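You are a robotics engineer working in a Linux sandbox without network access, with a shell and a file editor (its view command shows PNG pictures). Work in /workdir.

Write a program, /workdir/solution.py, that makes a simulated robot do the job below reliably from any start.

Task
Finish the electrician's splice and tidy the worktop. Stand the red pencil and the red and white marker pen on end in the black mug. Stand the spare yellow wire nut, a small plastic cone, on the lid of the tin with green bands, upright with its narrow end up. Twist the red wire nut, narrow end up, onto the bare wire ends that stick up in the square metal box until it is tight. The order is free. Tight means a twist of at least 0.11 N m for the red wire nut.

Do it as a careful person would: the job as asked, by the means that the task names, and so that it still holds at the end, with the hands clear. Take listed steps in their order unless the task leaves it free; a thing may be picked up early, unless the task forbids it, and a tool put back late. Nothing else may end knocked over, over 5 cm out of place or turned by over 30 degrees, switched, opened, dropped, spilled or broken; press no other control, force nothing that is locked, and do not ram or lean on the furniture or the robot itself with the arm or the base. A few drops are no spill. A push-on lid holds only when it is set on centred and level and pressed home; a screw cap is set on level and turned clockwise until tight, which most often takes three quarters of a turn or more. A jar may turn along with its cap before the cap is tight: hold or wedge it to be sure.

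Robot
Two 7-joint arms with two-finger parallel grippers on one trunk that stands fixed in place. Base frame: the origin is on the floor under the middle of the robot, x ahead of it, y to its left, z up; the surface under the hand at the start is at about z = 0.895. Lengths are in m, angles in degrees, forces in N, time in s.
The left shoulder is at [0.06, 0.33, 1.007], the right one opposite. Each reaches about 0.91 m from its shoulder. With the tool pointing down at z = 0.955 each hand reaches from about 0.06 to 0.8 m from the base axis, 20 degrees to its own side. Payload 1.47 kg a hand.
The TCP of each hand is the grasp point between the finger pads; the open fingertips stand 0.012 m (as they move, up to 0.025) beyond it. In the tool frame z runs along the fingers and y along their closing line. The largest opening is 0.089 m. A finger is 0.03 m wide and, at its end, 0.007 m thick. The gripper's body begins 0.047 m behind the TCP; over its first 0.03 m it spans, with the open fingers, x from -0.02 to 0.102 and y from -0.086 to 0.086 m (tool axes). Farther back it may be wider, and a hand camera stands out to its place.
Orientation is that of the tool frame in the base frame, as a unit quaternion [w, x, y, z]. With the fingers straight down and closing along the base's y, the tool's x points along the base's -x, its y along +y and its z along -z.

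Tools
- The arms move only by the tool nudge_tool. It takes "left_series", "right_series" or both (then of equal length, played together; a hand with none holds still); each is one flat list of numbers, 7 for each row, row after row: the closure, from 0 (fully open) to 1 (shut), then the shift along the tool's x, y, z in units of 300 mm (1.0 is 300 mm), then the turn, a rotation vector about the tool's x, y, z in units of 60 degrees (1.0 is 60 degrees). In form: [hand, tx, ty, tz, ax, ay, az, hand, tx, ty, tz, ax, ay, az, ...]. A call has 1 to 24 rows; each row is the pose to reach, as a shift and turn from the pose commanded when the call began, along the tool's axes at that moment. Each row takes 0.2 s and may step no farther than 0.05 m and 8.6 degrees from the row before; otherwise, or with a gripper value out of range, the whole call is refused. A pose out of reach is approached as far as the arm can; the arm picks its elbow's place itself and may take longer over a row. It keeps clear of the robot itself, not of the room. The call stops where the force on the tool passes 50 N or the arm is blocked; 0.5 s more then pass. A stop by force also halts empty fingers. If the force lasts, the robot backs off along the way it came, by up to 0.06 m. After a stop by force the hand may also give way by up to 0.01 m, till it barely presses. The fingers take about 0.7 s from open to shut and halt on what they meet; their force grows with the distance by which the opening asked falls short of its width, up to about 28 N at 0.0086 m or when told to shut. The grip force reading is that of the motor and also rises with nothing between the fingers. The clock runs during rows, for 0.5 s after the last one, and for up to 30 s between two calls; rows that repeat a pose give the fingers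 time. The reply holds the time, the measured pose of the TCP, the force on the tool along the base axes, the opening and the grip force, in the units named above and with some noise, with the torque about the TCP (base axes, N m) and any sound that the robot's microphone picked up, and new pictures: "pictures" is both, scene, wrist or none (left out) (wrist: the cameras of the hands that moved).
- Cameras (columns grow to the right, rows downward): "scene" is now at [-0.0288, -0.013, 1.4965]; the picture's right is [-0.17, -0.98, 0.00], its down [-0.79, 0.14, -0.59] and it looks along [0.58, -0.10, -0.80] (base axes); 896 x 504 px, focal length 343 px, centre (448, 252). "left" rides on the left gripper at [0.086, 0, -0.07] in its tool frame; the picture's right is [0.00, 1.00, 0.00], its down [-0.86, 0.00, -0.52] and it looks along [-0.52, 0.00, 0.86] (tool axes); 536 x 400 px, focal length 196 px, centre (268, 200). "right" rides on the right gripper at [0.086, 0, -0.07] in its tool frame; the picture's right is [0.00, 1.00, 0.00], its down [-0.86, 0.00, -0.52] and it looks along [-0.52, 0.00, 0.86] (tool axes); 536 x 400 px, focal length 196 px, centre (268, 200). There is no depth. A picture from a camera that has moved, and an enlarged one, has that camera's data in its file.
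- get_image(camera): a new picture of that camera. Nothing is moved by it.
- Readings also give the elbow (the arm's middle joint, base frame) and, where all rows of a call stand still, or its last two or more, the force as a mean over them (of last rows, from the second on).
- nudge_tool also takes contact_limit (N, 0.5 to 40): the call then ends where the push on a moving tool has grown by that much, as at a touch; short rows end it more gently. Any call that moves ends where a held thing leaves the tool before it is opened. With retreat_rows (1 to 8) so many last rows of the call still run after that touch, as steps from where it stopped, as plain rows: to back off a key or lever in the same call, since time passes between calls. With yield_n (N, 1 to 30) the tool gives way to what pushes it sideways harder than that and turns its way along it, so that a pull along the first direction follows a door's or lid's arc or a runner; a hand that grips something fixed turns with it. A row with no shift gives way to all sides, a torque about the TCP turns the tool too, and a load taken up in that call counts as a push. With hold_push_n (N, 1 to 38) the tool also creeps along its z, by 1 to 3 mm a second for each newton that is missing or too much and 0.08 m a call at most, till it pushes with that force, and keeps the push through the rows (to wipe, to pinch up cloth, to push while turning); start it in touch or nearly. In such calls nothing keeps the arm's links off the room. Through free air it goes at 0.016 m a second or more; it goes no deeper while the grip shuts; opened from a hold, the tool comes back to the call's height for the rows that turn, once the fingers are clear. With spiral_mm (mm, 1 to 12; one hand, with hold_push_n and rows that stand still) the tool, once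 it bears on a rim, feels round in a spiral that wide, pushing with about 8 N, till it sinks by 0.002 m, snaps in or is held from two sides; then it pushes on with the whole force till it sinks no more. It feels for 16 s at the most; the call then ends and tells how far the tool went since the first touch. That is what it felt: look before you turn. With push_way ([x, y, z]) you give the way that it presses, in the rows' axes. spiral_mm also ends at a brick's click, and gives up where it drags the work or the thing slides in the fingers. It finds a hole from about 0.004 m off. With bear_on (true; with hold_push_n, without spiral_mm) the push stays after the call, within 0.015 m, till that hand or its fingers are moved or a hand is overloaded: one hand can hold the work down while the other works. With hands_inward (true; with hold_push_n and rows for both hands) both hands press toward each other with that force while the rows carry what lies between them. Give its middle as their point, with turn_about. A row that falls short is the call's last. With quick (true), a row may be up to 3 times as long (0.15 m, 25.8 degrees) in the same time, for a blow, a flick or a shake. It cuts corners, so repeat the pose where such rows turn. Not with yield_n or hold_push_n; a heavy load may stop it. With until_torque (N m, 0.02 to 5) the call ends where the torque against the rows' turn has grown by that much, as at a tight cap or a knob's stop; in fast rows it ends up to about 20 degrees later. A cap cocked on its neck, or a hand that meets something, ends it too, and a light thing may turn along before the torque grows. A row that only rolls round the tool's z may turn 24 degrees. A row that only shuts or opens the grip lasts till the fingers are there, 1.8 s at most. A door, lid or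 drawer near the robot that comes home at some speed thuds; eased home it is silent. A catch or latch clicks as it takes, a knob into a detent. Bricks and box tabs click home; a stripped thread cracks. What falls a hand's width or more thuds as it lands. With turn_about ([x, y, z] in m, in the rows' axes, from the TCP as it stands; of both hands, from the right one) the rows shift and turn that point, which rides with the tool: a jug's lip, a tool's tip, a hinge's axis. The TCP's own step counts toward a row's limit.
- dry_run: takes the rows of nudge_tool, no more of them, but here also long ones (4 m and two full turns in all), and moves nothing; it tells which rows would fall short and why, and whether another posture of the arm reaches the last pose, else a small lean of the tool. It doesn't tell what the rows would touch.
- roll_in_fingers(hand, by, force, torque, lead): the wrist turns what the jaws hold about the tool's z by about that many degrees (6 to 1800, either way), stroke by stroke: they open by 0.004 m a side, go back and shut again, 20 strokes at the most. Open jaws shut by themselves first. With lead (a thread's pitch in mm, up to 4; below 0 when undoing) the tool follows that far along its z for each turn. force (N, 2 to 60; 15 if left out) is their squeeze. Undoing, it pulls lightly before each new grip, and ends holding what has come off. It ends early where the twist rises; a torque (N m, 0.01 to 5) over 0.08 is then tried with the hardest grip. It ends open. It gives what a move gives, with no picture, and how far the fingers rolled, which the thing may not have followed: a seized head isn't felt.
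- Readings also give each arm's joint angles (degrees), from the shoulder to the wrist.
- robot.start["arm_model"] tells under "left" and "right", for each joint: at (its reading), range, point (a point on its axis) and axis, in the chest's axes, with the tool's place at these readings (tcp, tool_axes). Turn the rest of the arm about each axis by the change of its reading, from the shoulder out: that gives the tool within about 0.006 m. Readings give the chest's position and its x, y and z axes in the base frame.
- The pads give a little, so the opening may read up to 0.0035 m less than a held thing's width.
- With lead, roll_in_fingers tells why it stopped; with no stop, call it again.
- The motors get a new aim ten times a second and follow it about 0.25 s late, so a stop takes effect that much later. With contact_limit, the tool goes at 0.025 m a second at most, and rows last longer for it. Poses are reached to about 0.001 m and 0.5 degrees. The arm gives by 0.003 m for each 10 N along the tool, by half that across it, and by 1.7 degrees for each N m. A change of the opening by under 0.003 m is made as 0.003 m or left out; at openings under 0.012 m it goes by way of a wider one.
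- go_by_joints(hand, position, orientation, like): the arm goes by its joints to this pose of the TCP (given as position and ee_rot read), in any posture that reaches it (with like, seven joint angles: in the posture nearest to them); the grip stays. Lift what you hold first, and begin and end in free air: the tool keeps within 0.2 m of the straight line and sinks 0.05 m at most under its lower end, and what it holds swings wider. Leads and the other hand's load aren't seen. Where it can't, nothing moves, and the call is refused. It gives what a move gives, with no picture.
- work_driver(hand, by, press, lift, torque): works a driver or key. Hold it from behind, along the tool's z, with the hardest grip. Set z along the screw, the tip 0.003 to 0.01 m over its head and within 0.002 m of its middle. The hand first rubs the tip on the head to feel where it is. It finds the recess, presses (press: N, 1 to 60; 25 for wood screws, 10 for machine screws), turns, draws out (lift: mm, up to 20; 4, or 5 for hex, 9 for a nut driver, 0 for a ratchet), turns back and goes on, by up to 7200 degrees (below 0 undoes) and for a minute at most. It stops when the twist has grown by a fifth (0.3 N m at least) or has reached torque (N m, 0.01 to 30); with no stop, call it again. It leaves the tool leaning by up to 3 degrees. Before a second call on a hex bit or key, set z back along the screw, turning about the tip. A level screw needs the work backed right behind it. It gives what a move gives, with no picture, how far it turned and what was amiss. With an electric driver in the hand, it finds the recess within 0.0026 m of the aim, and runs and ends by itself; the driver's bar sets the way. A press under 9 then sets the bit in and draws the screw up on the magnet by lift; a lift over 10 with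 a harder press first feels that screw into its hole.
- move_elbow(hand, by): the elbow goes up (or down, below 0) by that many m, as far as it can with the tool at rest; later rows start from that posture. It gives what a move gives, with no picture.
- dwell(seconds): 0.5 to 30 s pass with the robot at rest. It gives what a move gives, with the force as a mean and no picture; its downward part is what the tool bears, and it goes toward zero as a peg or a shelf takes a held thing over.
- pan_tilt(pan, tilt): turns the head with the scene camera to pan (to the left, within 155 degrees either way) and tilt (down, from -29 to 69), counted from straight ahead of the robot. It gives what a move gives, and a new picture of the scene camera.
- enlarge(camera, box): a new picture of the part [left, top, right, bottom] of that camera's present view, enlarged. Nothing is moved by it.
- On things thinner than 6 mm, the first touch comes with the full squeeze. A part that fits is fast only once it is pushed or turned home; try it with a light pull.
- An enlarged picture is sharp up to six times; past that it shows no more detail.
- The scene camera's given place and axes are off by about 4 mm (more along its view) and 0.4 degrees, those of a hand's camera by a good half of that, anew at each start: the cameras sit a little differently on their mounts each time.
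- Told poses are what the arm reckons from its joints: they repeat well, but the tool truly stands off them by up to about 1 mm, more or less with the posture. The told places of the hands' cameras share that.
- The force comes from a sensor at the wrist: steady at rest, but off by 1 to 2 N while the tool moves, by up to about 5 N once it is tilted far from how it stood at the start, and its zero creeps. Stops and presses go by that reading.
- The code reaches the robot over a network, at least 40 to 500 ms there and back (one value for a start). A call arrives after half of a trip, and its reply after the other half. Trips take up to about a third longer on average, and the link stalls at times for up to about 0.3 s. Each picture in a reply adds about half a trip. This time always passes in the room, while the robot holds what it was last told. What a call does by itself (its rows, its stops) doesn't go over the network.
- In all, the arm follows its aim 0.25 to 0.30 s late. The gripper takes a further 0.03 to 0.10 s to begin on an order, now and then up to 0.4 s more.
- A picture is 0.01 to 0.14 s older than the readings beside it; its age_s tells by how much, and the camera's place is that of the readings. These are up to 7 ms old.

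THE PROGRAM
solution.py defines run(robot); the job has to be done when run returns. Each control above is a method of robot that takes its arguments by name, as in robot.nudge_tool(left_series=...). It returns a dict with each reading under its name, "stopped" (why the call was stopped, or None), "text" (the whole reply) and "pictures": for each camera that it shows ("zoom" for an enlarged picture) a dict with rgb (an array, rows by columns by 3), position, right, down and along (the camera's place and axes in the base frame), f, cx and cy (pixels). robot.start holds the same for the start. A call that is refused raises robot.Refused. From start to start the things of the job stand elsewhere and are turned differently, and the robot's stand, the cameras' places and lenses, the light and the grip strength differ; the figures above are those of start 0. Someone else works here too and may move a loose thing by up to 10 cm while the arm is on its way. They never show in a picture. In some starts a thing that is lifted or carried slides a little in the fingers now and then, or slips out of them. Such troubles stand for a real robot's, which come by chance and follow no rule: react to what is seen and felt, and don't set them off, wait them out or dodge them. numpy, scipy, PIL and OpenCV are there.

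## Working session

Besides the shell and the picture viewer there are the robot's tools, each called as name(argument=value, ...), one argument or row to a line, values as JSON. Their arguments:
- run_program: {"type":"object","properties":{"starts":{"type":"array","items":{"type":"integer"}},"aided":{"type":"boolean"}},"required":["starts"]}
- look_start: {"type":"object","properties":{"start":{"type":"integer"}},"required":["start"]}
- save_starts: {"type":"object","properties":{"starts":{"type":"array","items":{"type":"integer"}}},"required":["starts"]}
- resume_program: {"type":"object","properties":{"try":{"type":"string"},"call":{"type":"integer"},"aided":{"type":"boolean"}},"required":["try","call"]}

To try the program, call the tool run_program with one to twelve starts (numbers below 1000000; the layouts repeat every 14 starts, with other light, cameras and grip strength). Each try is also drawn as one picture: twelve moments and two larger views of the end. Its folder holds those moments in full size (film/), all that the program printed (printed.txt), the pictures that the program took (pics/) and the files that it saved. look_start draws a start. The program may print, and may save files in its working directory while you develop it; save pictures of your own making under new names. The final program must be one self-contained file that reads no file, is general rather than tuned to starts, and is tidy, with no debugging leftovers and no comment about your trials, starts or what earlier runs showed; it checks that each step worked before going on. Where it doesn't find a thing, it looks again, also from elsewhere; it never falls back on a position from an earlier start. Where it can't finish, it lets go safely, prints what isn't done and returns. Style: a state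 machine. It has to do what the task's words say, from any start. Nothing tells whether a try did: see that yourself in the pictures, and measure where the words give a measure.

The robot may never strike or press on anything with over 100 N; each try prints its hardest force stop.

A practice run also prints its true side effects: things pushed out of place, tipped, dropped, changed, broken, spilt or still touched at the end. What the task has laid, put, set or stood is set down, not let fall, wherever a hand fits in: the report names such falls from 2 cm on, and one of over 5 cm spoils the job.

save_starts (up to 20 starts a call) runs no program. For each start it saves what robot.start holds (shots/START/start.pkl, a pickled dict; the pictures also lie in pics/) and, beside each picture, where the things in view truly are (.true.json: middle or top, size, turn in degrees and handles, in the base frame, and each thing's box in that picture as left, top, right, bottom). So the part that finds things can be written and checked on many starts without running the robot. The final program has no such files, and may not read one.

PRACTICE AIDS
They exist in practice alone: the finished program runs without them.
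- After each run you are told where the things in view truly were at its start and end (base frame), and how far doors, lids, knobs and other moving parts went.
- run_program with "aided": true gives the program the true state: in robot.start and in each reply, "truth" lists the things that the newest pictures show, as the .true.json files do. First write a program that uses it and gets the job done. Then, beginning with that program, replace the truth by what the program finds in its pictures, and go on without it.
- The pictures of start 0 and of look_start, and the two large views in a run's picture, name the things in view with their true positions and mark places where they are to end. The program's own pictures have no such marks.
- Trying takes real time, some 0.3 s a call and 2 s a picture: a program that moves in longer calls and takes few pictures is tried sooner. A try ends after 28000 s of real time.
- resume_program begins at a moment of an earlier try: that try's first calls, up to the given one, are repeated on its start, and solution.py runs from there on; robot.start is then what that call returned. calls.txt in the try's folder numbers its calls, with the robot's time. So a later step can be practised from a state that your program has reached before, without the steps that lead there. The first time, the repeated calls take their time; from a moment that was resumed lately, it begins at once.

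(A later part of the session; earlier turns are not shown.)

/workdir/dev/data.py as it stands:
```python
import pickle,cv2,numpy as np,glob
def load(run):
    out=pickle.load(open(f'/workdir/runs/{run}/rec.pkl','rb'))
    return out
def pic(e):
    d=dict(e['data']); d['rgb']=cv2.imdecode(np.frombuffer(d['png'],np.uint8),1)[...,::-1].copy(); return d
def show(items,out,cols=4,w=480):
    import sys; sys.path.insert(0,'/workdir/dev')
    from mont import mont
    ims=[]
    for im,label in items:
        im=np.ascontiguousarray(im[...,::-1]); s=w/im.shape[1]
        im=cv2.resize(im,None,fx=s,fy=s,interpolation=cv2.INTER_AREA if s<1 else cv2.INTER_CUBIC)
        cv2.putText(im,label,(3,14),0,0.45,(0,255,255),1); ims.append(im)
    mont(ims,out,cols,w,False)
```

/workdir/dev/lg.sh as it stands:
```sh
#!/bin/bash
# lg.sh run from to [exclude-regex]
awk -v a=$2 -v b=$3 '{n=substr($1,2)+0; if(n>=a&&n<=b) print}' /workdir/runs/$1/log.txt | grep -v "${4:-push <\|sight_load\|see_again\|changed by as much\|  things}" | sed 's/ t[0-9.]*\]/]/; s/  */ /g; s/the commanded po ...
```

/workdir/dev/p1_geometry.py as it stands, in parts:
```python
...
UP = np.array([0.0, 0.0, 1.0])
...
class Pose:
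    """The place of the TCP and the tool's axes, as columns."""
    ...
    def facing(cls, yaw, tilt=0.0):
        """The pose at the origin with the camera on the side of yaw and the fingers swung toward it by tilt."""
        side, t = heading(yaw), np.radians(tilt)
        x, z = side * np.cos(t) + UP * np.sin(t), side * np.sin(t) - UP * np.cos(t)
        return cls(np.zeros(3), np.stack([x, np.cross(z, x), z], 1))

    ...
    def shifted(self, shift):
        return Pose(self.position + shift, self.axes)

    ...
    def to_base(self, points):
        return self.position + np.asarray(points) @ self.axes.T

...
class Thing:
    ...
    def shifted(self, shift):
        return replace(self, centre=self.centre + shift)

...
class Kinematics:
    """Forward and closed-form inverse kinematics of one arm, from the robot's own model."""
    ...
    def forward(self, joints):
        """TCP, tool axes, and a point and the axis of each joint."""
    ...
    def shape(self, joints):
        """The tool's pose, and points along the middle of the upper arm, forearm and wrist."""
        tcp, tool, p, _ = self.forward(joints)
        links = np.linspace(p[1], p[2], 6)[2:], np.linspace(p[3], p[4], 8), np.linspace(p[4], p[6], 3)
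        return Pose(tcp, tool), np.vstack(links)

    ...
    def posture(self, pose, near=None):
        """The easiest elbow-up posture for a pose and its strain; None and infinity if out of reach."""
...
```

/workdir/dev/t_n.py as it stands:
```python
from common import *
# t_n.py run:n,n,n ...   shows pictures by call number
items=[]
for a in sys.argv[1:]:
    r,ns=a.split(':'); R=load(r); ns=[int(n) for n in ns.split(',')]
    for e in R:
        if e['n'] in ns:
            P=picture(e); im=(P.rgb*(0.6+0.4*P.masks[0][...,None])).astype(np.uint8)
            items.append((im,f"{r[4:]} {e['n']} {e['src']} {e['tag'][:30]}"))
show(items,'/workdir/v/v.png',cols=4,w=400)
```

```bash
cd /workdir; python3 dev/sm.py 013 500; W=170 dev/lg.sh 013_start21 28 130 'fit <\|things\|changed by as much'; echo; W=170 dev/lg.sh 013_start23 80 135 'push <\|fit <\|things\|changed by as much' | head -40
```

```text
013_start20 [223 t303.7 98:MOVED yellow nut 39; 99:MOVED yellow nut 10; 99:the yellow nut is no longer where it was; 100:MOVED yellow nut 17
013_start21 [477 t518.2 49:SLID red nut [0. 0. 3.]; 54:it did not slip over the wire ends; 55:MOVED box 41; 56:MOVED box 255; 57:MOVED box 224; 64:MOVED box 201; 65:MOVED box 219; 73:miss; 74:MOVED box 66; 75:MOVED box 50; 83:miss; 84:MOVED box 108; 85:MOVED box 191; 92:miss; 100:miss; 110:miss; 118:miss; 122:miss; 143:MOVED red nut 5; 144:MOVED red nut 67; 150:the fingers did not shut on it; 175:miss; 178:miss; 191:miss; 197:miss; 205:miss; 209:miss; 216:miss; 223:miss; 226:miss; 231:miss; 235:miss; 239:miss; 248:miss
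013_start22 [219 t363.7 94:MOVED tin 71
013_start23 [158 t237.2 89:REFUSED go_by_joints it found no way there; nothing moved [ 87.  26.  -3.  81. -52.  63.  90.] [ 0.272 -0.315 ; 93:the left hand fell short of its place; 97:the left hand fell short of its place; 101:the left hand fell short of its place; 105:the left hand fell short of its place; 109:the left hand fell short of its place; 113:the left hand fell short of its place; 117:the left hand fell short of its place; 121:the left hand fell short of its place; 125:the left hand fell short of its place; 
013_start24 [223 t367.5 
013_start25 [225 t367.9 
013_start26 [207 t358.9 55:SLID red nut [0. 0. 3.]
013_start27 [209 t333.1 45:SLID red nut [ 3. -1. -0.]; 52:SLID red nut [ 1. -0.  2.]
013_start28 [317 t499.6 121:SOUND thud; 121:the held thing left the tool; the commande; 150:set_down yellow nut right; 228:the held thing left the tool; the commande; 255:MOVED marker 4
013_start29 [219 t347.1 
013_start30 [232 t427.9 151:MOVED marker 63; 155:the fingers did not shut on it
013_start31 [215 t343.2 46:SLID red nut [-1. -0.  3.]
[28] see_again <red nut [0.57 0.047 0.908] ax [0. 0. 1.] s0.83 err [ 0.4 -2.5]>
[28] sight_twice <red nut [0.57 0.05 0.908] ax [0. 0. 1.] s0.80 err [-0.3 -0.2]>
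[31] STATE grip red nut left q [22 22 8 88 -3 70 1]
[37] STATE carry red nut left q [25 22 5 88 -2 70 1]
[37] STATE seat red nut left q [25 22 5 88 -2 70 1]
[40] TRUTH in hand red nut [-0.5 0.1 0.3] tilt 15 thought 75 w 0.0156
[41] TRUTH in hand red nut [ 0.4 -0.2 0.6] tilt 15 thought 75 w 0.0156
[41] look_down <box [0.509 0.194 0.895] ax [1. 0.06 0. ] s0.76 err [ 0.1 -0.8]>
[43] TRUTH in hand red nut [-0.9 0.1 0.3] tilt 0 thought 90 w 0.0156
[43] see_again <wire [0.508 0.194 0.963] ax [0. 0. 1.] s0.88 err [-0.7 -0.7]>
[47] TRUTH in hand red nut [-1.2 -0.1 0. ] tilt 0 thought 90 w 0.0156
[47] see_again <wire [0.509 0.195 0.963] ax [0. 0. 1.] s0.90 err [-0.2 0.1]>
[47] sight_twice <wire [0.509 0.195 0.963] ax [0. 0. 1.] s0.00 err [-0.5 -0.3]>
[48] TRUTH in hand red nut [-1.2 -0.1 0. ] tilt 0 thought 90 w 0.0156
[48] follow_slide None
[49] TRUTH in hand red nut [-1.2 -0.1 3. ] tilt 0 thought 90 w 0.0156
[49] see_again <wire [0.508 0.195 0.963] ax [0. 0. 1.] s0.90 err [-0.5 -0.4]>
[54] feel True foot [0.5084 0.1946 0.9666] <pose [0.508 0.194 0.993] yaw 73 tilt 0>
[54] TROUBLE it did not slip over the wire ends
[54] STATE recover red nut left q [ 15 -1 2 114 0 68 90]
[55] TRUTH moved box [0.508, 0.192, 0.926] -> [0.508 0.191 0.967] -87.0 1 since 54
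[55] STATE survey red nut left q [ 15 -2 2 108 0 74 90]
[56] TRUTH moved box [0.508, 0.191, 0.967] -> [0.457 0.42 1.068] -134.0 1 since 55
[57] TRUTH moved box [0.457, 0.42, 1.068] -> [0.297 0.551 1.153] 179.0 1 since 56
[58] TRUTH in hand red nut [-3.1 0.2 3.9] tilt 1 thought 90 w 0.0153
[59] TRUTH in hand red nut [-2.2 -0.2 3.9] tilt 1 thought 90 w 0.0153
[60] TRUTH in hand red nut [-2.2 -0.2 3.9] tilt 1 thought 90 w 0.0153
[61] TRUTH in hand red nut [-2.2 -0.2 3.9] tilt 1 thought 90 w 0.0153
[62] TRUTH in hand red nut [-2.2 -0.2 3.9] tilt 1 thought 90 w 0.0153
[63] TRUTH in hand red nut [-2.2 -0.2 3.9] tilt 1 thought 90 w 0.0153
[63] STATE carry red nut left q [-44 -22 1 96 0 106 -63]
[63] STATE seat red nut left q [-44 -22 1 96 0 106 -63]
[64] TRUTH moved box [0.297, 0.551, 1.153] -> [0.43 0.416 1.086] -179.0 7 since 63
[65] TRUTH moved box [0.43, 0.416, 1.086] -> [0.459 0.209 1.019] -176.0 14 since 64
[66] TRUTH in hand red nut [-2.2 -0.2 3.3] tilt 14 thought 75 w 0.0153
[67] TRUTH in hand red nut [-2.2 -0.2 3.3] tilt 13 thought 75 w 0.0153
[68] TRUTH in hand red nut [-2.2 -0.2 3.3] tilt 13 thought 75 w 0.0153
[69] TRUTH in hand red nut [-2.2 -0.2 3.3] tilt 13 thought 75 w 0.0153
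[70] TRUTH in hand red nut [-2.2 -0.2 3.3] tilt 13 thought 75 w 0.0153
[71] TRUTH in hand red nut [-2.2 -0.2 3.3] tilt 12 thought 75 w 0.0153
[72] TRUTH in hand red nut [-2.2 -0.2 3.3] tilt 12 thought 75 w 0.0153
[73] TRUTH in hand red nut [-2.2 -0.2 3.3] tilt 12 thought 75 w 0.0153
[73] look_down None
[74] TRUTH moved box [0.458, 0.21, 1.019] -> [0.409 0.175 0.991] -153.0 19 since 73
[75] TRUTH moved box [0.409, 0.175, 0.991] -> [0.393 0.132 1.011] -125.0 39 since 74
[76] TRUTH in hand red nut [-2.3 0.2 4.2] tilt 40 thought 45 w 0.0156
[77] TRUTH in hand red nut [-1.6 0.2 3.5] tilt 39 thought 45 w 0.0156
[78] TRUTH in hand red nut [-1.6 0.2 3.5] tilt 39 thought 45 w 0.0156
[79] TRUTH in hand red nut [-1.6 0.2 3.5] tilt 39 thought 45 w 0.0156
[80] TRUTH in hand red nut [-1.6 0.2 3.5] tilt 39 thought 45 w 0.0156
[81] TRUTH in hand red nut [-1.6 0.2 3.5] tilt 39 thought 45 w 0.0156
[82] TRUTH in hand red nut [-1.6 0.2 3.5] tilt 39 thought 45 w 0.0156
[83] TRUTH in hand red nut [-1.6 0.2 3.5] tilt 39 thought 45 w 0.0156
[83] look_down None
[84] TRUTH moved box [0.393, 0.132, 1.011] -> [0.494 0.104 1.037] -142.0 23 since 83
[85] TRUTH moved box [0.494, 0.104, 1.037] -> [0.644 0.149 0.928] -149.0 1 since 84
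[88] TRUTH in hand red nut [-2.8 0.5 3.2] tilt 9 thought 75 w 0.0153
[89] TRUTH in hand red nut [-2.8 0.5 3.2] tilt 9 thought 75 w 0.0153
[90] TRUTH in hand red nut [-2.8 0.5 3.2] tilt 9 thought 75 w 0.0153
[91] TRUTH in hand red nut [-2.8 0.5 3.2] tilt 9 thought 75 w 0.0153
[92] TRUTH in hand red nut [-2.8 0.5 3.2] tilt 9 thought 75 w 0.0153
[92] look_down None
[94] TRUTH in hand red nut [-2.5 0.2 3.7] tilt 21 thought 63 w 0.0153
[95] TRUTH in hand red nut [-2.5 0.2 3.7] tilt 21 thought 63 w 0.0153
[96] TRUTH in hand red nut [-2.5 0.2 3.7] tilt 21 thought 63 w 0.0153
[97] TRUTH in hand red nut [-2.5 0.2 3.7] tilt 21 thought 63 w 0.0153
[98] TRUTH in hand red nut [-2.5 0.2 3.7] tilt 21 thought 63 w 0.0153
[99] TRUTH in hand red nut [-2.5 0.2 3.7] tilt 21 thought 63 w 0.0153
[100] TRUTH in hand red nut [-2.5 0.2 3.7] tilt 21 thought 63 w 0.0153
[100] look_down None
[103] TRUTH in hand red nut [-1.7 1. 3.3] tilt 34 thought 50 w 0.0153
[104] TRUTH in hand red nut [-2.4 1. 4. ] tilt 34 thought 50 w 0.0153
[105] TRUTH in hand red nut [-2.4 1. 4. ] tilt 34 thought 50 w 0.0153
[106] TRUTH in hand red nut [-1.7 1. 3.3] tilt 34 thought 50 w 0.0153
[107] TRUTH in hand red nut [-1.7 1. 3.3] tilt 34 thought 50 w 0.0153
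[108] TRUTH in hand red nut [-1.7 1. 3.3] tilt 34 thought 50 w 0.0153
[109] TRUTH in hand red nut [-1.7 1. 3.3] tilt 34 thought 50 w 0.0153
[110] TRUTH in hand red nut [-1.7 1. 3.3] tilt 34 thought 50 w 0.0153
[110] look_down None
[115] TRUTH in hand red nut [-2.8 0.3 3.4] tilt 9 thought 75 w 0.0153
[116] TRUTH in hand red nut [-2.8 0.3 3.4] tilt 9 thought 75 w 0.0153
[117] TRUTH in hand red nut [-2.8 0.3 3.4] tilt 9 thought 75 w 0.0153
[118] TRUTH in hand red nut [-2.8 0.3 3.4] tilt 9 thought 75 w 0.0153
[118] look_down None
[121] TRUTH in hand red nut [-2.8 -0.4 3.7] tilt 9 thought 75 w 0.0153
[122] TRUTH in hand red nut [-2.6 0.5 3.7] tilt 9 thought 75 w 0.0153
[122] look_down None
[124] TRUTH in hand red nut [-2.2 0.2 3.8] tilt 9 thought 75 w 0.0153
[125] TRUTH in hand red nut [-2.2 0.2 3.8] tilt 9 thought 75 w 0.0153
[125] look_down <box [0.642 0.149 0.895] ax [0.89 0.46 0. ] s0.84 err [-1.1 -0.6]>
[127] TRUTH in hand red nut [-2.1 0.3 3.4] tilt 9 thought 75 w 0.0153
[128] TRUTH in hand red nut [-2.1 0.3 3.4] tilt 9 thought 75 w 0.0153
[128] look_down <box [0.642 0.151 0.895] ax [0.89 0.46 0. ] s0.93 err [-0.7 0.7]>
[130] TRUTH in hand red nut [-2.7 -0.6 3.6] tilt 6 thought 90 w 0.0153
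[130] see_again <wire [0.643 0.149 0.963] ax [0. 0. 1.] s0.90 err [-0.3 -0.6]>

[80] draw_tight True
[84] STATE check red nut left q [21 29 2 67 -1 83 51]
[87] look_down <box [0.628 0.093 0.895] ax [0.39 0.92 0. ] s0.90 err [0.4 1.3]>
[88] look_at_place <red nut [0.629 0.093 0.971] ax [0. 0. 1.] s0.84 err [0.7 1.5]>
[88] STATE locate yellow nut left q [ 20 2 2 100 0 63 0]
[89] REFUSED go_by_joints it found no way there; nothing moved [ 87. 26. -3. 81. -52. 63. 90.] [ 0.272 -0.315 1.064]
[93] TROUBLE the left hand fell short of its place
[93] STATE recover yellow nut left q [ 77 23 6 84 -52 64 87]
[97] TROUBLE the left hand fell short of its place
[97] STATE recover yellow nut left q [ 77 23 6 84 -52 64 87]
[101] TROUBLE the left hand fell short of its place
[101] STATE recover yellow nut left q [ 77 23 6 84 -52 64 87]
[105] TROUBLE the left hand fell short of its place
[105] STATE recover yellow nut left q [ 77 23 6 84 -52 64 87]
[109] TROUBLE the left hand fell short of its place
[109] STATE recover yellow nut left q [ 77 23 6 84 -52 64 87]
[113] TROUBLE the left hand fell short of its place
[113] STATE recover yellow nut left q [ 77 23 6 84 -52 64 87]
[117] TROUBLE the left hand fell short of its place
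[117] STATE recover yellow nut left q [ 77 23 6 84 -52 64 87]
[121] TROUBLE the left hand fell short of its place
[121] STATE recover yellow nut left q [ 77 23 6 84 -52 64 87]
[125] TROUBLE the left hand fell short of its place
[125] STATE recover yellow nut left q [ 77 23 6 84 -52 64 87]
[129] TROUBLE the left hand fell short of its place
[129] STATE recover yellow nut left q [ 77 23 6 84 -52 64 87]
[133] TROUBLE the left hand fell short of its place
[133] STATE recover yellow nut left q [ 77 23 6 84 -52 64 87]
```

View /workdir/runs/013_start23/film.png

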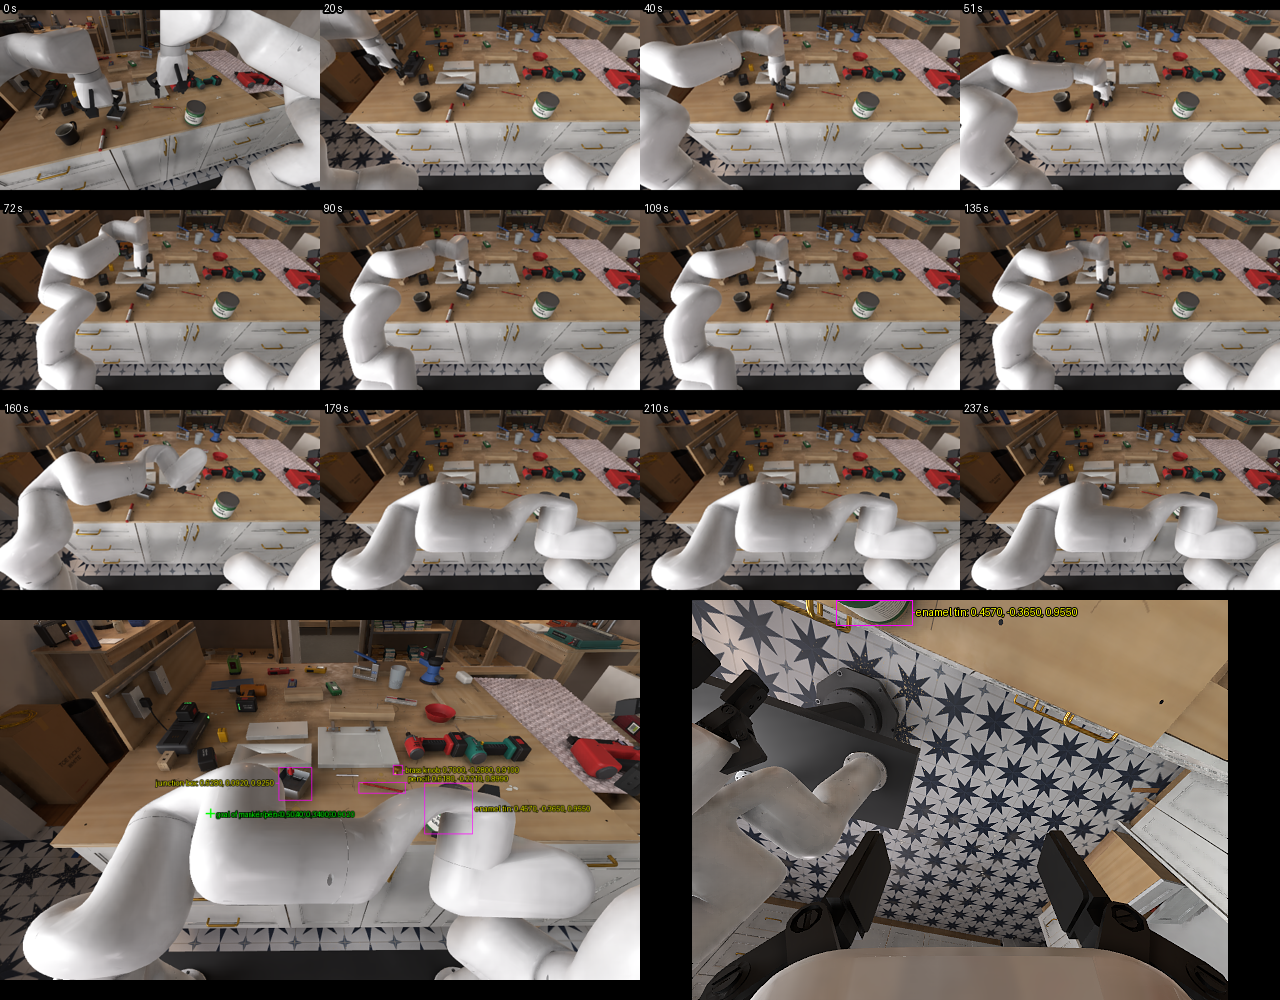

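```bash
cd /workdir; for s in 27 26 31; do W=120 dev/lg.sh 013_start$s 34 58 'fit <\|things\|changed by as much\|see_again\|push\|look_down\|sight_twice' | cut -c1-110; done; W=150 dev/lg.sh 013_start28 105 125 'fit <\|things\|changed by as much\|see_again\|push'; W=150 dev/lg.sh 013_start30 143 158 'fit <\|things\|changed by as much\|push'; cd dev; python3 t_n.py 013_start21:48,49 013_start26:54,55
```

```text
[34] STATE grip red nut left q [ 22 8 5 106 -1 65 -3]
[40] STATE carry red nut left q [ 21 8 6 106 -1 65 -3]
[40] STATE seat red nut left q [ 21 8 6 106 -1 65 -3]
[42] TRUTH in hand red nut [-0.7 1.2 -0.9] tilt 15 thought 75 w 0.0157
[43] TRUTH in hand red nut [-1. 1.2 0. ] tilt 15 thought 75 w 0.0157
[45] TRUTH in hand red nut [ 2. -0. -0.4] tilt 0 thought 90 w 0.0157
[49] TRUTH in hand red nut [-0.1 0.3 -1.1] tilt 0 thought 90 w 0.0157
[51] TRUTH in hand red nut [-0.8 0.4 -0.8] tilt 0 thought 90 w 0.0157
[51] follow_slide None
[52] TRUTH in hand red nut [ 0.1 -0.1 1.5] tilt 0 thought 90 w 0.0157
[54] feel True foot [0.6588 0.1228 0.9646] <pose [0.659 0.123 0.992] yaw 61 tilt -0>
[54] STATE twist red nut left q [18 34 2 66 -1 80 80]
[39] STATE carry red nut left q [ 16 4 6 112 -1 64 -143]
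[39] STATE seat red nut left q [ 16 4 6 112 -1 64 -143]
[43] TRUTH in hand red nut [-0.7 0.5 -0.3] tilt 16 thought 75 w 0.016
[44] TRUTH in hand red nut [-0.7 0.5 -0.3] tilt 15 thought 75 w 0.016
[46] TRUTH in hand red nut [-0.8 -0.4 -0.3] tilt 0 thought 90 w 0.016
[51] TRUTH in hand red nut [-1.3 0.6 -0.3] tilt 0 thought 90 w 0.0151
[54] TRUTH in hand red nut [-1.9 0. -0.3] tilt 0 thought 90 w 0.0151
[54] follow_slide None
[55] TRUTH in hand red nut [-1.9 0. 2.7] tilt 0 thought 90 w 0.0151
[36] STATE carry red nut left q [ 22 9 5 106 -1 66 -78]
[36] STATE seat red nut left q [ 22 9 5 106 -1 66 -78]
[38] TRUTH in hand red nut [ 0.5 -0.2 0.5] tilt 15 thought 75 w 0.0151
[39] TRUTH in hand red nut [ 0.5 -0.2 0.5] tilt 15 thought 75 w 0.0151
[41] TRUTH in hand red nut [ 0.6 0.3 -0.4] tilt 0 thought 90 w 0.0151
[46] TRUTH in hand red nut [ 0. -0. 2.6] tilt 0 thought 90 w 0.0151
[47] TRUTH in hand red nut [ 0. -0. 2.6] tilt 0 thought 90 w 0.0151
[47] follow_slide None
[48] TRUTH in hand red nut [ 0. -0. 1.1] tilt 0 thought 90 w 0.0151
[53] feel True foot [0.6508 0.1394 0.9645] <pose [0.651 0.139 0.995] yaw 72 tilt 0>
[53] STATE twist red nut left q [20 30 -3 71 2 78 89]
[105] look_down <yellow nut [ 0.509 -0.395 0.908] ax [0. 0. 1.] s0.76 err [-0.7 -0. ]>
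[105] grasp (right, <pose [ 0.504 -0.396 0.927] yaw 15 tilt 15>, 0.3757, False)
[105] STATE approach yellow nut right q [ -8 -30 0 130 0 65 0]
[110] STATE grip yellow nut right q [-16 -13 4 134 10 46 -33]
[116] STATE carry yellow nut right q [-15 -14 4 134 10 46 -32]
[116] STATE set_on_tin yellow nut right q [-15 -14 4 134 10 46 -32]
[119] TRUTH in hand yellow nut [ 0.5 0.4 -0.2] tilt 35 thought 55 w 0.0152
[120] TRUTH in hand yellow nut [ 0.5 0.4 -0.2] tilt 35 thought 55 w 0.0152
[120] look_down <tin [ 0.63 -0.476 0.895] ax [1. 0. 0.] s0.94 err [ 0. -1.]>
[121] stopped go_by_joints stopped (right hand): the held thing left the tool; 
[121] SOUND thud
[121] TROUBLE the right arm was stopped: stopped (right hand): the held thing left the tool; 
[121] STATE recover yellow nut right q [ 22 1 -11 104 -38 74 90]
[123] STATE survey yellow nut right q [ 6 17 -18 78 -8 79 65]
[143] grasp (left, <pose [0.589 0.195 0.923] yaw -79 tilt 45>, 0.3179, False)
[143] STATE approach marker left q [-44 -22 1 96 0 106 -63]
[148] see_again <marker [0.6 0.14 0.904] ax [-0.19 0.98 0. ] s0.87 err [-0.8 -0.8]>
[150] STATE grip marker left q [ -16 10 16 114 51 58 -108]
[151] TRUTH moved marker [0.601, 0.141, 0.904] -> [0.538 0.141 0.905] 106.0 36 since 150
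[153] feel True foot None <pose [0.59 0.198 0.923] yaw -79 tilt 45>
[155] TROUBLE the fingers did not shut on it
[155] STATE recover marker left q [ -16 14 17 116 52 54 -113]
[156] STATE survey marker left q [ -16 10 16 114 51 58 -108]
```

```bash
cd /workdir/dev; cat t_plan.py | head -30; cat > t_self.py <<'E'
from common import *
import pickle
S=pickle.load(open('/workdir/shots/9/start.pkl','rb'))
K={s:Kinematics(S['arm_model'][s],np.array(S['chest position'])) for s in('left','right')}
def pts(s,q):
    pose,links=K[s].shape(np.array(q,float)); p=K[s].forward(np.array(q,float))[2]
    return np.vstack([p[:2],links,pose.to_base(np.outer(np.linspace(-.2,0,5),UP))])
def parked(s,spot,yaw=-20):
    k=1 if s=='left' else -1
    return K[s].posture(Pose.facing(yaw*k).shifted(np.array(spot)*[1,k,1]))
np.set_printoptions(precision=3)
print(K['left'].forward(np.zeros(7))[2])
for spot,yaw in (([.3,.55,1.22],-20),([.22,.66,1.22],0),([.15,.7,1.22],20),([.06,.72,1.25],40)):
  print(spot,parked('left',spot,yaw))
  for s,q in (('left',[77,23,6,84,-52,64,87]),('left',[87,26,-3,81,-52,63,90]),('right',[54,38,-4,50,36,46,138]),('right',[76,45,-22,34,-33,57,-126])):
    o='right' if s=='left' else 'left'
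    a,b=pts(s,q),pts(o,parked(o,spot,yaw)[0]); D=np.linalg.norm(a[:,None]-b,axis=2); i,j=np.unravel_index(D.argmin(),D.shape)
    print('  ',s,q,'gap %.3f'%D.min(),i,j,a[i],b[j])
E
python3 t_self.py; cd ..; grep -h REFUSED runs/01*/log.txt | cut -c1-160; sed -n 88,96p runs/013_start23/calls.txt
```

```text
exec(open('/workdir/dev/common.py').read()); exec(open('/workdir/dev/p3_motion.py').read())
import json
NAMES={'pencil':'pencil','marker pen':'marker','yellow wire nut':'yellow nut','red wire nut':'red nut','enamel tin':'tin','junction box':'box','mug2':'mug'}
def layout(s):
    out={}
    for k in (s,s+14):
        for f in glob.glob(f'/workdir/shots/{k}/pics/*.true.json'):
            for t in json.load(open(f))['things']:
                if t['name'] in NAMES: out.setdefault(NAMES[t['name']],true_thing(NAMES[t['name']],t))
    return out
class FakeRobot:
    def __init__(s,start): s.start=start
if __name__=='__main__':
  for s in range(14):
    st=pickle.load(open(f'/workdir/shots/{s}/start.pkl','rb')); link=Link(FakeRobot(st)); arms={h:Arm(link,h) for h in('left','right')}
    things=layout(s); plan=Planner(things)
    if len(things)<7: print('missing',set(SIZES)-set(things))
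    for name in NUTS+PENS:
        if name not in things: continue
        t0=time.time(); line=f'{s:2d} {name:10s} {things[name].centre[:2]*100} '
        for h,arm in arms.items():
            gs=plan.grasps(arm,things[name])
            if not gs: line+=f' | {h} none'; continue
            def dc(g):
                if name=='red nut': return plan.on_wire(arm,g,170)[:2]
                if name=='yellow nut': return plan.on_tin(arm,g)[:2]
                return plan.in_mug(arm,g,30)[::2]
            kinds={}
            for g in gs: kinds.setdefault(round(g.pose.tilt),g)
            res=[(g,*dc(g)) for g in kinds.values()]; g,c,p=min(res,key=lambda r:r[0].cost+r[1])
[[ 0.06   0.33   1.007]
 [ 0.06   0.33   1.007]
 [ 0.06   0.33   1.3  ]
 [ 0.112  0.33   1.3  ]
 [ 0.035  0.33   1.642]
 [ 0.035  0.33   1.642]
 [-0.041  0.33   1.739]]
[0.3, 0.55, 1.22] (array([-44.154, -21.507,   1.116,  95.67 ,   0.425, 105.834, -63.   ]), 0.0043413961478477115)
   left [77, 23, 6, 84, -52, 64, 87] gap 0.144 17 3 [ 0.152 -0.259  1.2  ] [ 0.014 -0.285  1.171]
   left [87, 26, -3, 81, -52, 63, 90] gap 0.111 17 3 [ 0.122 -0.276  1.191] [ 0.014 -0.285  1.171]
   right [54, 38, -4, 50, 36, 46, 138] gap 0.292 21 21 [0.496 0.335 1.2  ] [0.3  0.55 1.22]
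   right [76, 45, -22, 34, -33, 57, -126] gap 0.207 17 10 [0.297 0.272 1.349] [0.148 0.408 1.395]
[0.22, 0.66, 1.22] (array([-58.403, -14.088,  -4.443,  89.148,  -1.118, 104.896, -63.   ]), 0.01347288104148079)
   left [77, 23, 6, 84, -52, 64, 87] gap 0.122 17 3 [ 0.152 -0.259  1.2  ] [ 0.037 -0.293  1.177]
   left [87, 26, -3, 81, -52, 63, 90] gap 0.087 17 3 [ 0.122 -0.276  1.191] [ 0.037 -0.293  1.177]
   right [54, 38, -4, 50, 36, 46, 138] gap 0.397 11 5 [0.344 0.037 1.27 ] [0.023 0.269 1.291]
   right [76, 45, -22, 34, -33, 57, -126] gap 0.244 17 8 [0.297 0.272 1.349] [0.086 0.394 1.35 ]
[0.15, 0.7, 1.22] (array([-80.575, -11.417,   3.463,  86.62 ,   0.708, 104.776, -57.   ]), 0.007966022720212058)
   left [77, 23, 6, 84, -52, 64, 87] gap 0.106 17 3 [ 0.152 -0.259  1.2  ] [ 0.054 -0.296  1.179]
   left [87, 26, -3, 81, -52, 63, 90] gap 0.071 17 3 [ 0.122 -0.276  1.191] [ 0.054 -0.296  1.179]
   right [54, 38, -4, 50, 36, 46, 138] gap 0.377 11 5 [0.344 0.037 1.27 ] [0.05  0.273 1.294]
   right [76, 45, -22, 34, -33, 57, -126] gap 0.226 13 5 [0.26  0.194 1.328] [0.05  0.273 1.294]
[0.06, 0.72, 1.25] (array([-101.159,   -6.255,    9.817,   75.572,    1.137,  110.588,  -51.   ]), 0.04863879001656768)
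   left [77, 23, 6, 84, -52, 64, 87] gap 0.104 17 3 [ 0.152 -0.259  1.2  ] [ 0.064 -0.311  1.182]
   left [87, 26, -3, 81, -52, 63, 90] gap 0.068 17 3 [ 0.122 -0.276  1.191] [ 0.064 -0.311  1.182]
   right [54, 38, -4, 50, 36, 46, 138] gap 0.381 12 5 [0.374 0.075 1.283] [0.066 0.299 1.298]
   right [76, 45, -22, 34, -33, 57, -126] gap 0.222 13 5 [0.26  0.194 1.328] [0.066 0.299 1.298]
[186 t274.4]   REFUSED go_by_joints it found no way there; nothing moved [ 54.  38.  -4.  50.  36.  46. 138.] [0.494 0.333 1.205]
[223 t326.1]   REFUSED go_by_joints it found no way there; nothing moved [  76.   45.  -22.   34.  -33.   57. -126.] [0.464 0.337 1.262]
[89 t159.6]   REFUSED go_by_joints it found no way there; nothing moved [ 87.  26.  -3.  81. -52.  63.  90.] [ 0.272 -0.315  1.064]
88 157.2 s enlarge
89 159.6 s go_by_joints
90 163.6 s nudge_tool
91 164.7 s nudge_tool
92 165.8 s nudge_tool
93 166.9 s nudge_tool
94 167.9 s nudge_tool
95 169.0 s nudge_tool
96 170.1 s nudge_tool
```

```bash
cd /workdir; for s in 20 22 24 25 26 27 28 29 30 31; do f=runs/013_start$s/log.txt; echo -n "$s wire: "; grep "see_again <wire" $f | head -3 | sed 's/.*err //; s/>//' | tr '\n' ' '; echo -n " | "; awk '/STATE set_on_tin/{f=1} /STATE put_in_mug/{f=1} /STATE check/{f=0} f' $f | grep " find " | sed 's/.*find \([a-z]\)[a-z]* (<\([a-z]\)[^>]* s\([0-9.]*\) err \(\[[^]]*\]\).*/\2\1 \3 \4;/; s/.*find \([a-z]\)[a-z]* ().*/\1 none;/' | tr -d '\n' | sed 's/  */ /g'; echo; done; W=150 dev/lg.sh 013_start28 123 150 'fit <\|things\|changed by as much\|see_again\|push\|in hand' | head -12;  W=150 dev/lg.sh 013_start22 86 100 'fit <\|things\|changed by as much\|see_again\|push\|in hand'
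```

```text
20 wire: [-0.8 -0.2] [-0.8  1.3] [-0.7  0.6]  | r none;ts 0.95 [1. 1.];ml 0.60 [0.5 0.7];ml 0.67 [-0.2 -1.1];ml 0.53 [-0.1 0.3];ml 0.57 [-0.5 -0.9];
22 wire: [-0.2 -1.6] [0.7 0.7] [ 0.2 -0.6]  | r none;ts 0.93 [2. 0.];l none;ms 0.75 [0. 3.];ml 0.39 [-2.5 -1.9];ms 0.46 [141.5 81. ];ml 0.35 [-77. 29.];ms 0.76 [-0.4 1.1];ml 0.54 [-0.8 5.2];
24 wire: [ 0.7 -0.9] [1.3 0.3] [ 1.  -0.3]  | tr 0.67 [-2. -1.];ml 0.72 [ 0.6 -1.1];ml 0.72 [ 0.6 -0.9];ml 0.67 [ 1.9 -4.5];ml 0.74 [6.2 5.4];
25 wire: [-0.3 -0.6] [-0.6 -0.1] [-0.6 -0.5]  | r none;ts 0.94 [-1. 0.];ml 0.85 [-1.2 2.4];ml 0.80 [-0.5 0.7];ml 0.70 [-0.3 -1.1];ml 0.72 [-2.9 -0.3];
26 wire: [-1.1 -0.7] [-1.3  1.2] [-0.7  0. ]  | tr 0.59 [-2. 1.];ml 0.78 [-1.7 3. ];ml 0.74 [1.8 0.8];ml 0.72 [-1.2 -1.5];ml 0.79 [-2.2 -0.6];
27 wire: [-0.2 -0.3] [-0.1  1.1] [-0.3  0.3]  | r none;ts 0.92 [1. 1.];l none;ms 0.84 [-2.3 -0.1];ml 0.61 [-0.1 4.8];ml 0.64 [0.4 2.4];ml 0.56 [-1.2 1.6];
28 wire: [ 0.3 -1.1] [-0.5 -0.3] [-0.4 -0.8]  | r none;ts 0.95 [ 1. -4.];ml 0.62 [ 2.2 -2.7];ml 0.66 [ 6.1 -3.1];ml 0.80 [ 3.6 -0.5];ml 0.82 [ 3.7 -0.8];
29 wire: [-0.8 -1.1] [-0.7  1. ] [-0.8  0.1]  | r none;ts 0.94 [0. 0.];ml 0.61 [-1.7 1.7];ml 0.54 [-2.4 1.5];r none;ms 0.66 [-4.5 -1.6];mr 0.49 [1.7 6.8];
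30 wire: [ 0.8 -1.2] [ 0.7 -0.3] [ 0.9 -0.8]  | tr 0.85 [ 2. -3.];ml 0.37 [-54.7 32.3];ms 0.80 [1. 0.8];ml 0.44 [ 18.1 -34. ];ms 0.58 [0.3 0.6];ml 0.52 [0.5 1.2];ml 0.51 [ 2. -2.5];
31 wire: [ 0.5 -1.3] [0.9 0.1] [ 0.7 -0.5]  | r none;ts 0.93 [ 0. -2.];ml 0.56 [-0.4 4.7];ml 0.54 [-0.5 -9.3];r none;ms 0.73 [1.5 0.7];mr 0.76 [3.4 0.7];
[123] STATE survey yellow nut right q [ 6 17 -18 78 -8 79 65]
[131] STATE locate yellow nut right q [-44 -22 1 96 0 106 -63]
[135] look_down <tin [ 0.63 -0.477 0.895] ax [1. 0. 0.] s0.94 err [ 0. -2.]>
[135] look_at_place None
[139] look_down <yellow nut [ 0.496 -0.337 0.901] ax [ 0.96 -0.26 -0.13] s0.81 err [-0.3 -1. ]>
[139] grasp (right, <pose [ 0.494 -0.337 0.923] yaw -15 tilt -25>, 1.7293, True)
[139] STATE approach yellow nut right q [ -1 -33 0 132 0 66 0]
[145] STATE grip yellow nut right q [-11 13 8 100 3 92 12]
[148] feel True foot None <pose [ 0.49 -0.335 0.924] yaw -15 tilt -25>
[150] STATE carry yellow nut right q [-10 13 8 99 3 92 12]
[150] STATE set_down yellow nut right q [-10 13 8 99 3 92 12]
[88] look_down <box [0.671 0.135 0.895] ax [1. 0.04 0. ] s0.79 err [-1. 1.]>
[89] look_at_place <red nut [0.671 0.135 0.971] ax [0. 0. 1.] s0.83 err [-1.1 0.7]>
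[89] STATE locate yellow nut left q [16 7 2 93 0 65 0]
[93] look_down <tin [ 0.511 -0.263 0.895] ax [1. 0. 0.] s0.92 err [0. 2.]>
[93] look_at_place None
[94] TRUTH moved tin [0.511, -0.265, 0.955] -> [ 0.567 -0.308 0.955] 106.0 0 since 93
[96] look_down <yellow nut [ 0.577 -0.087 0.908] ax [0. 0. 1.] s0.76 err [-0.9 1.6]>
[98] grasp (right, <pose [ 0.577 -0.087 0.924] yaw 0 tilt 0>, 0.0127, False)
[98] STATE approach yellow nut right q [-44 -22 1 96 0 106 -63]
```

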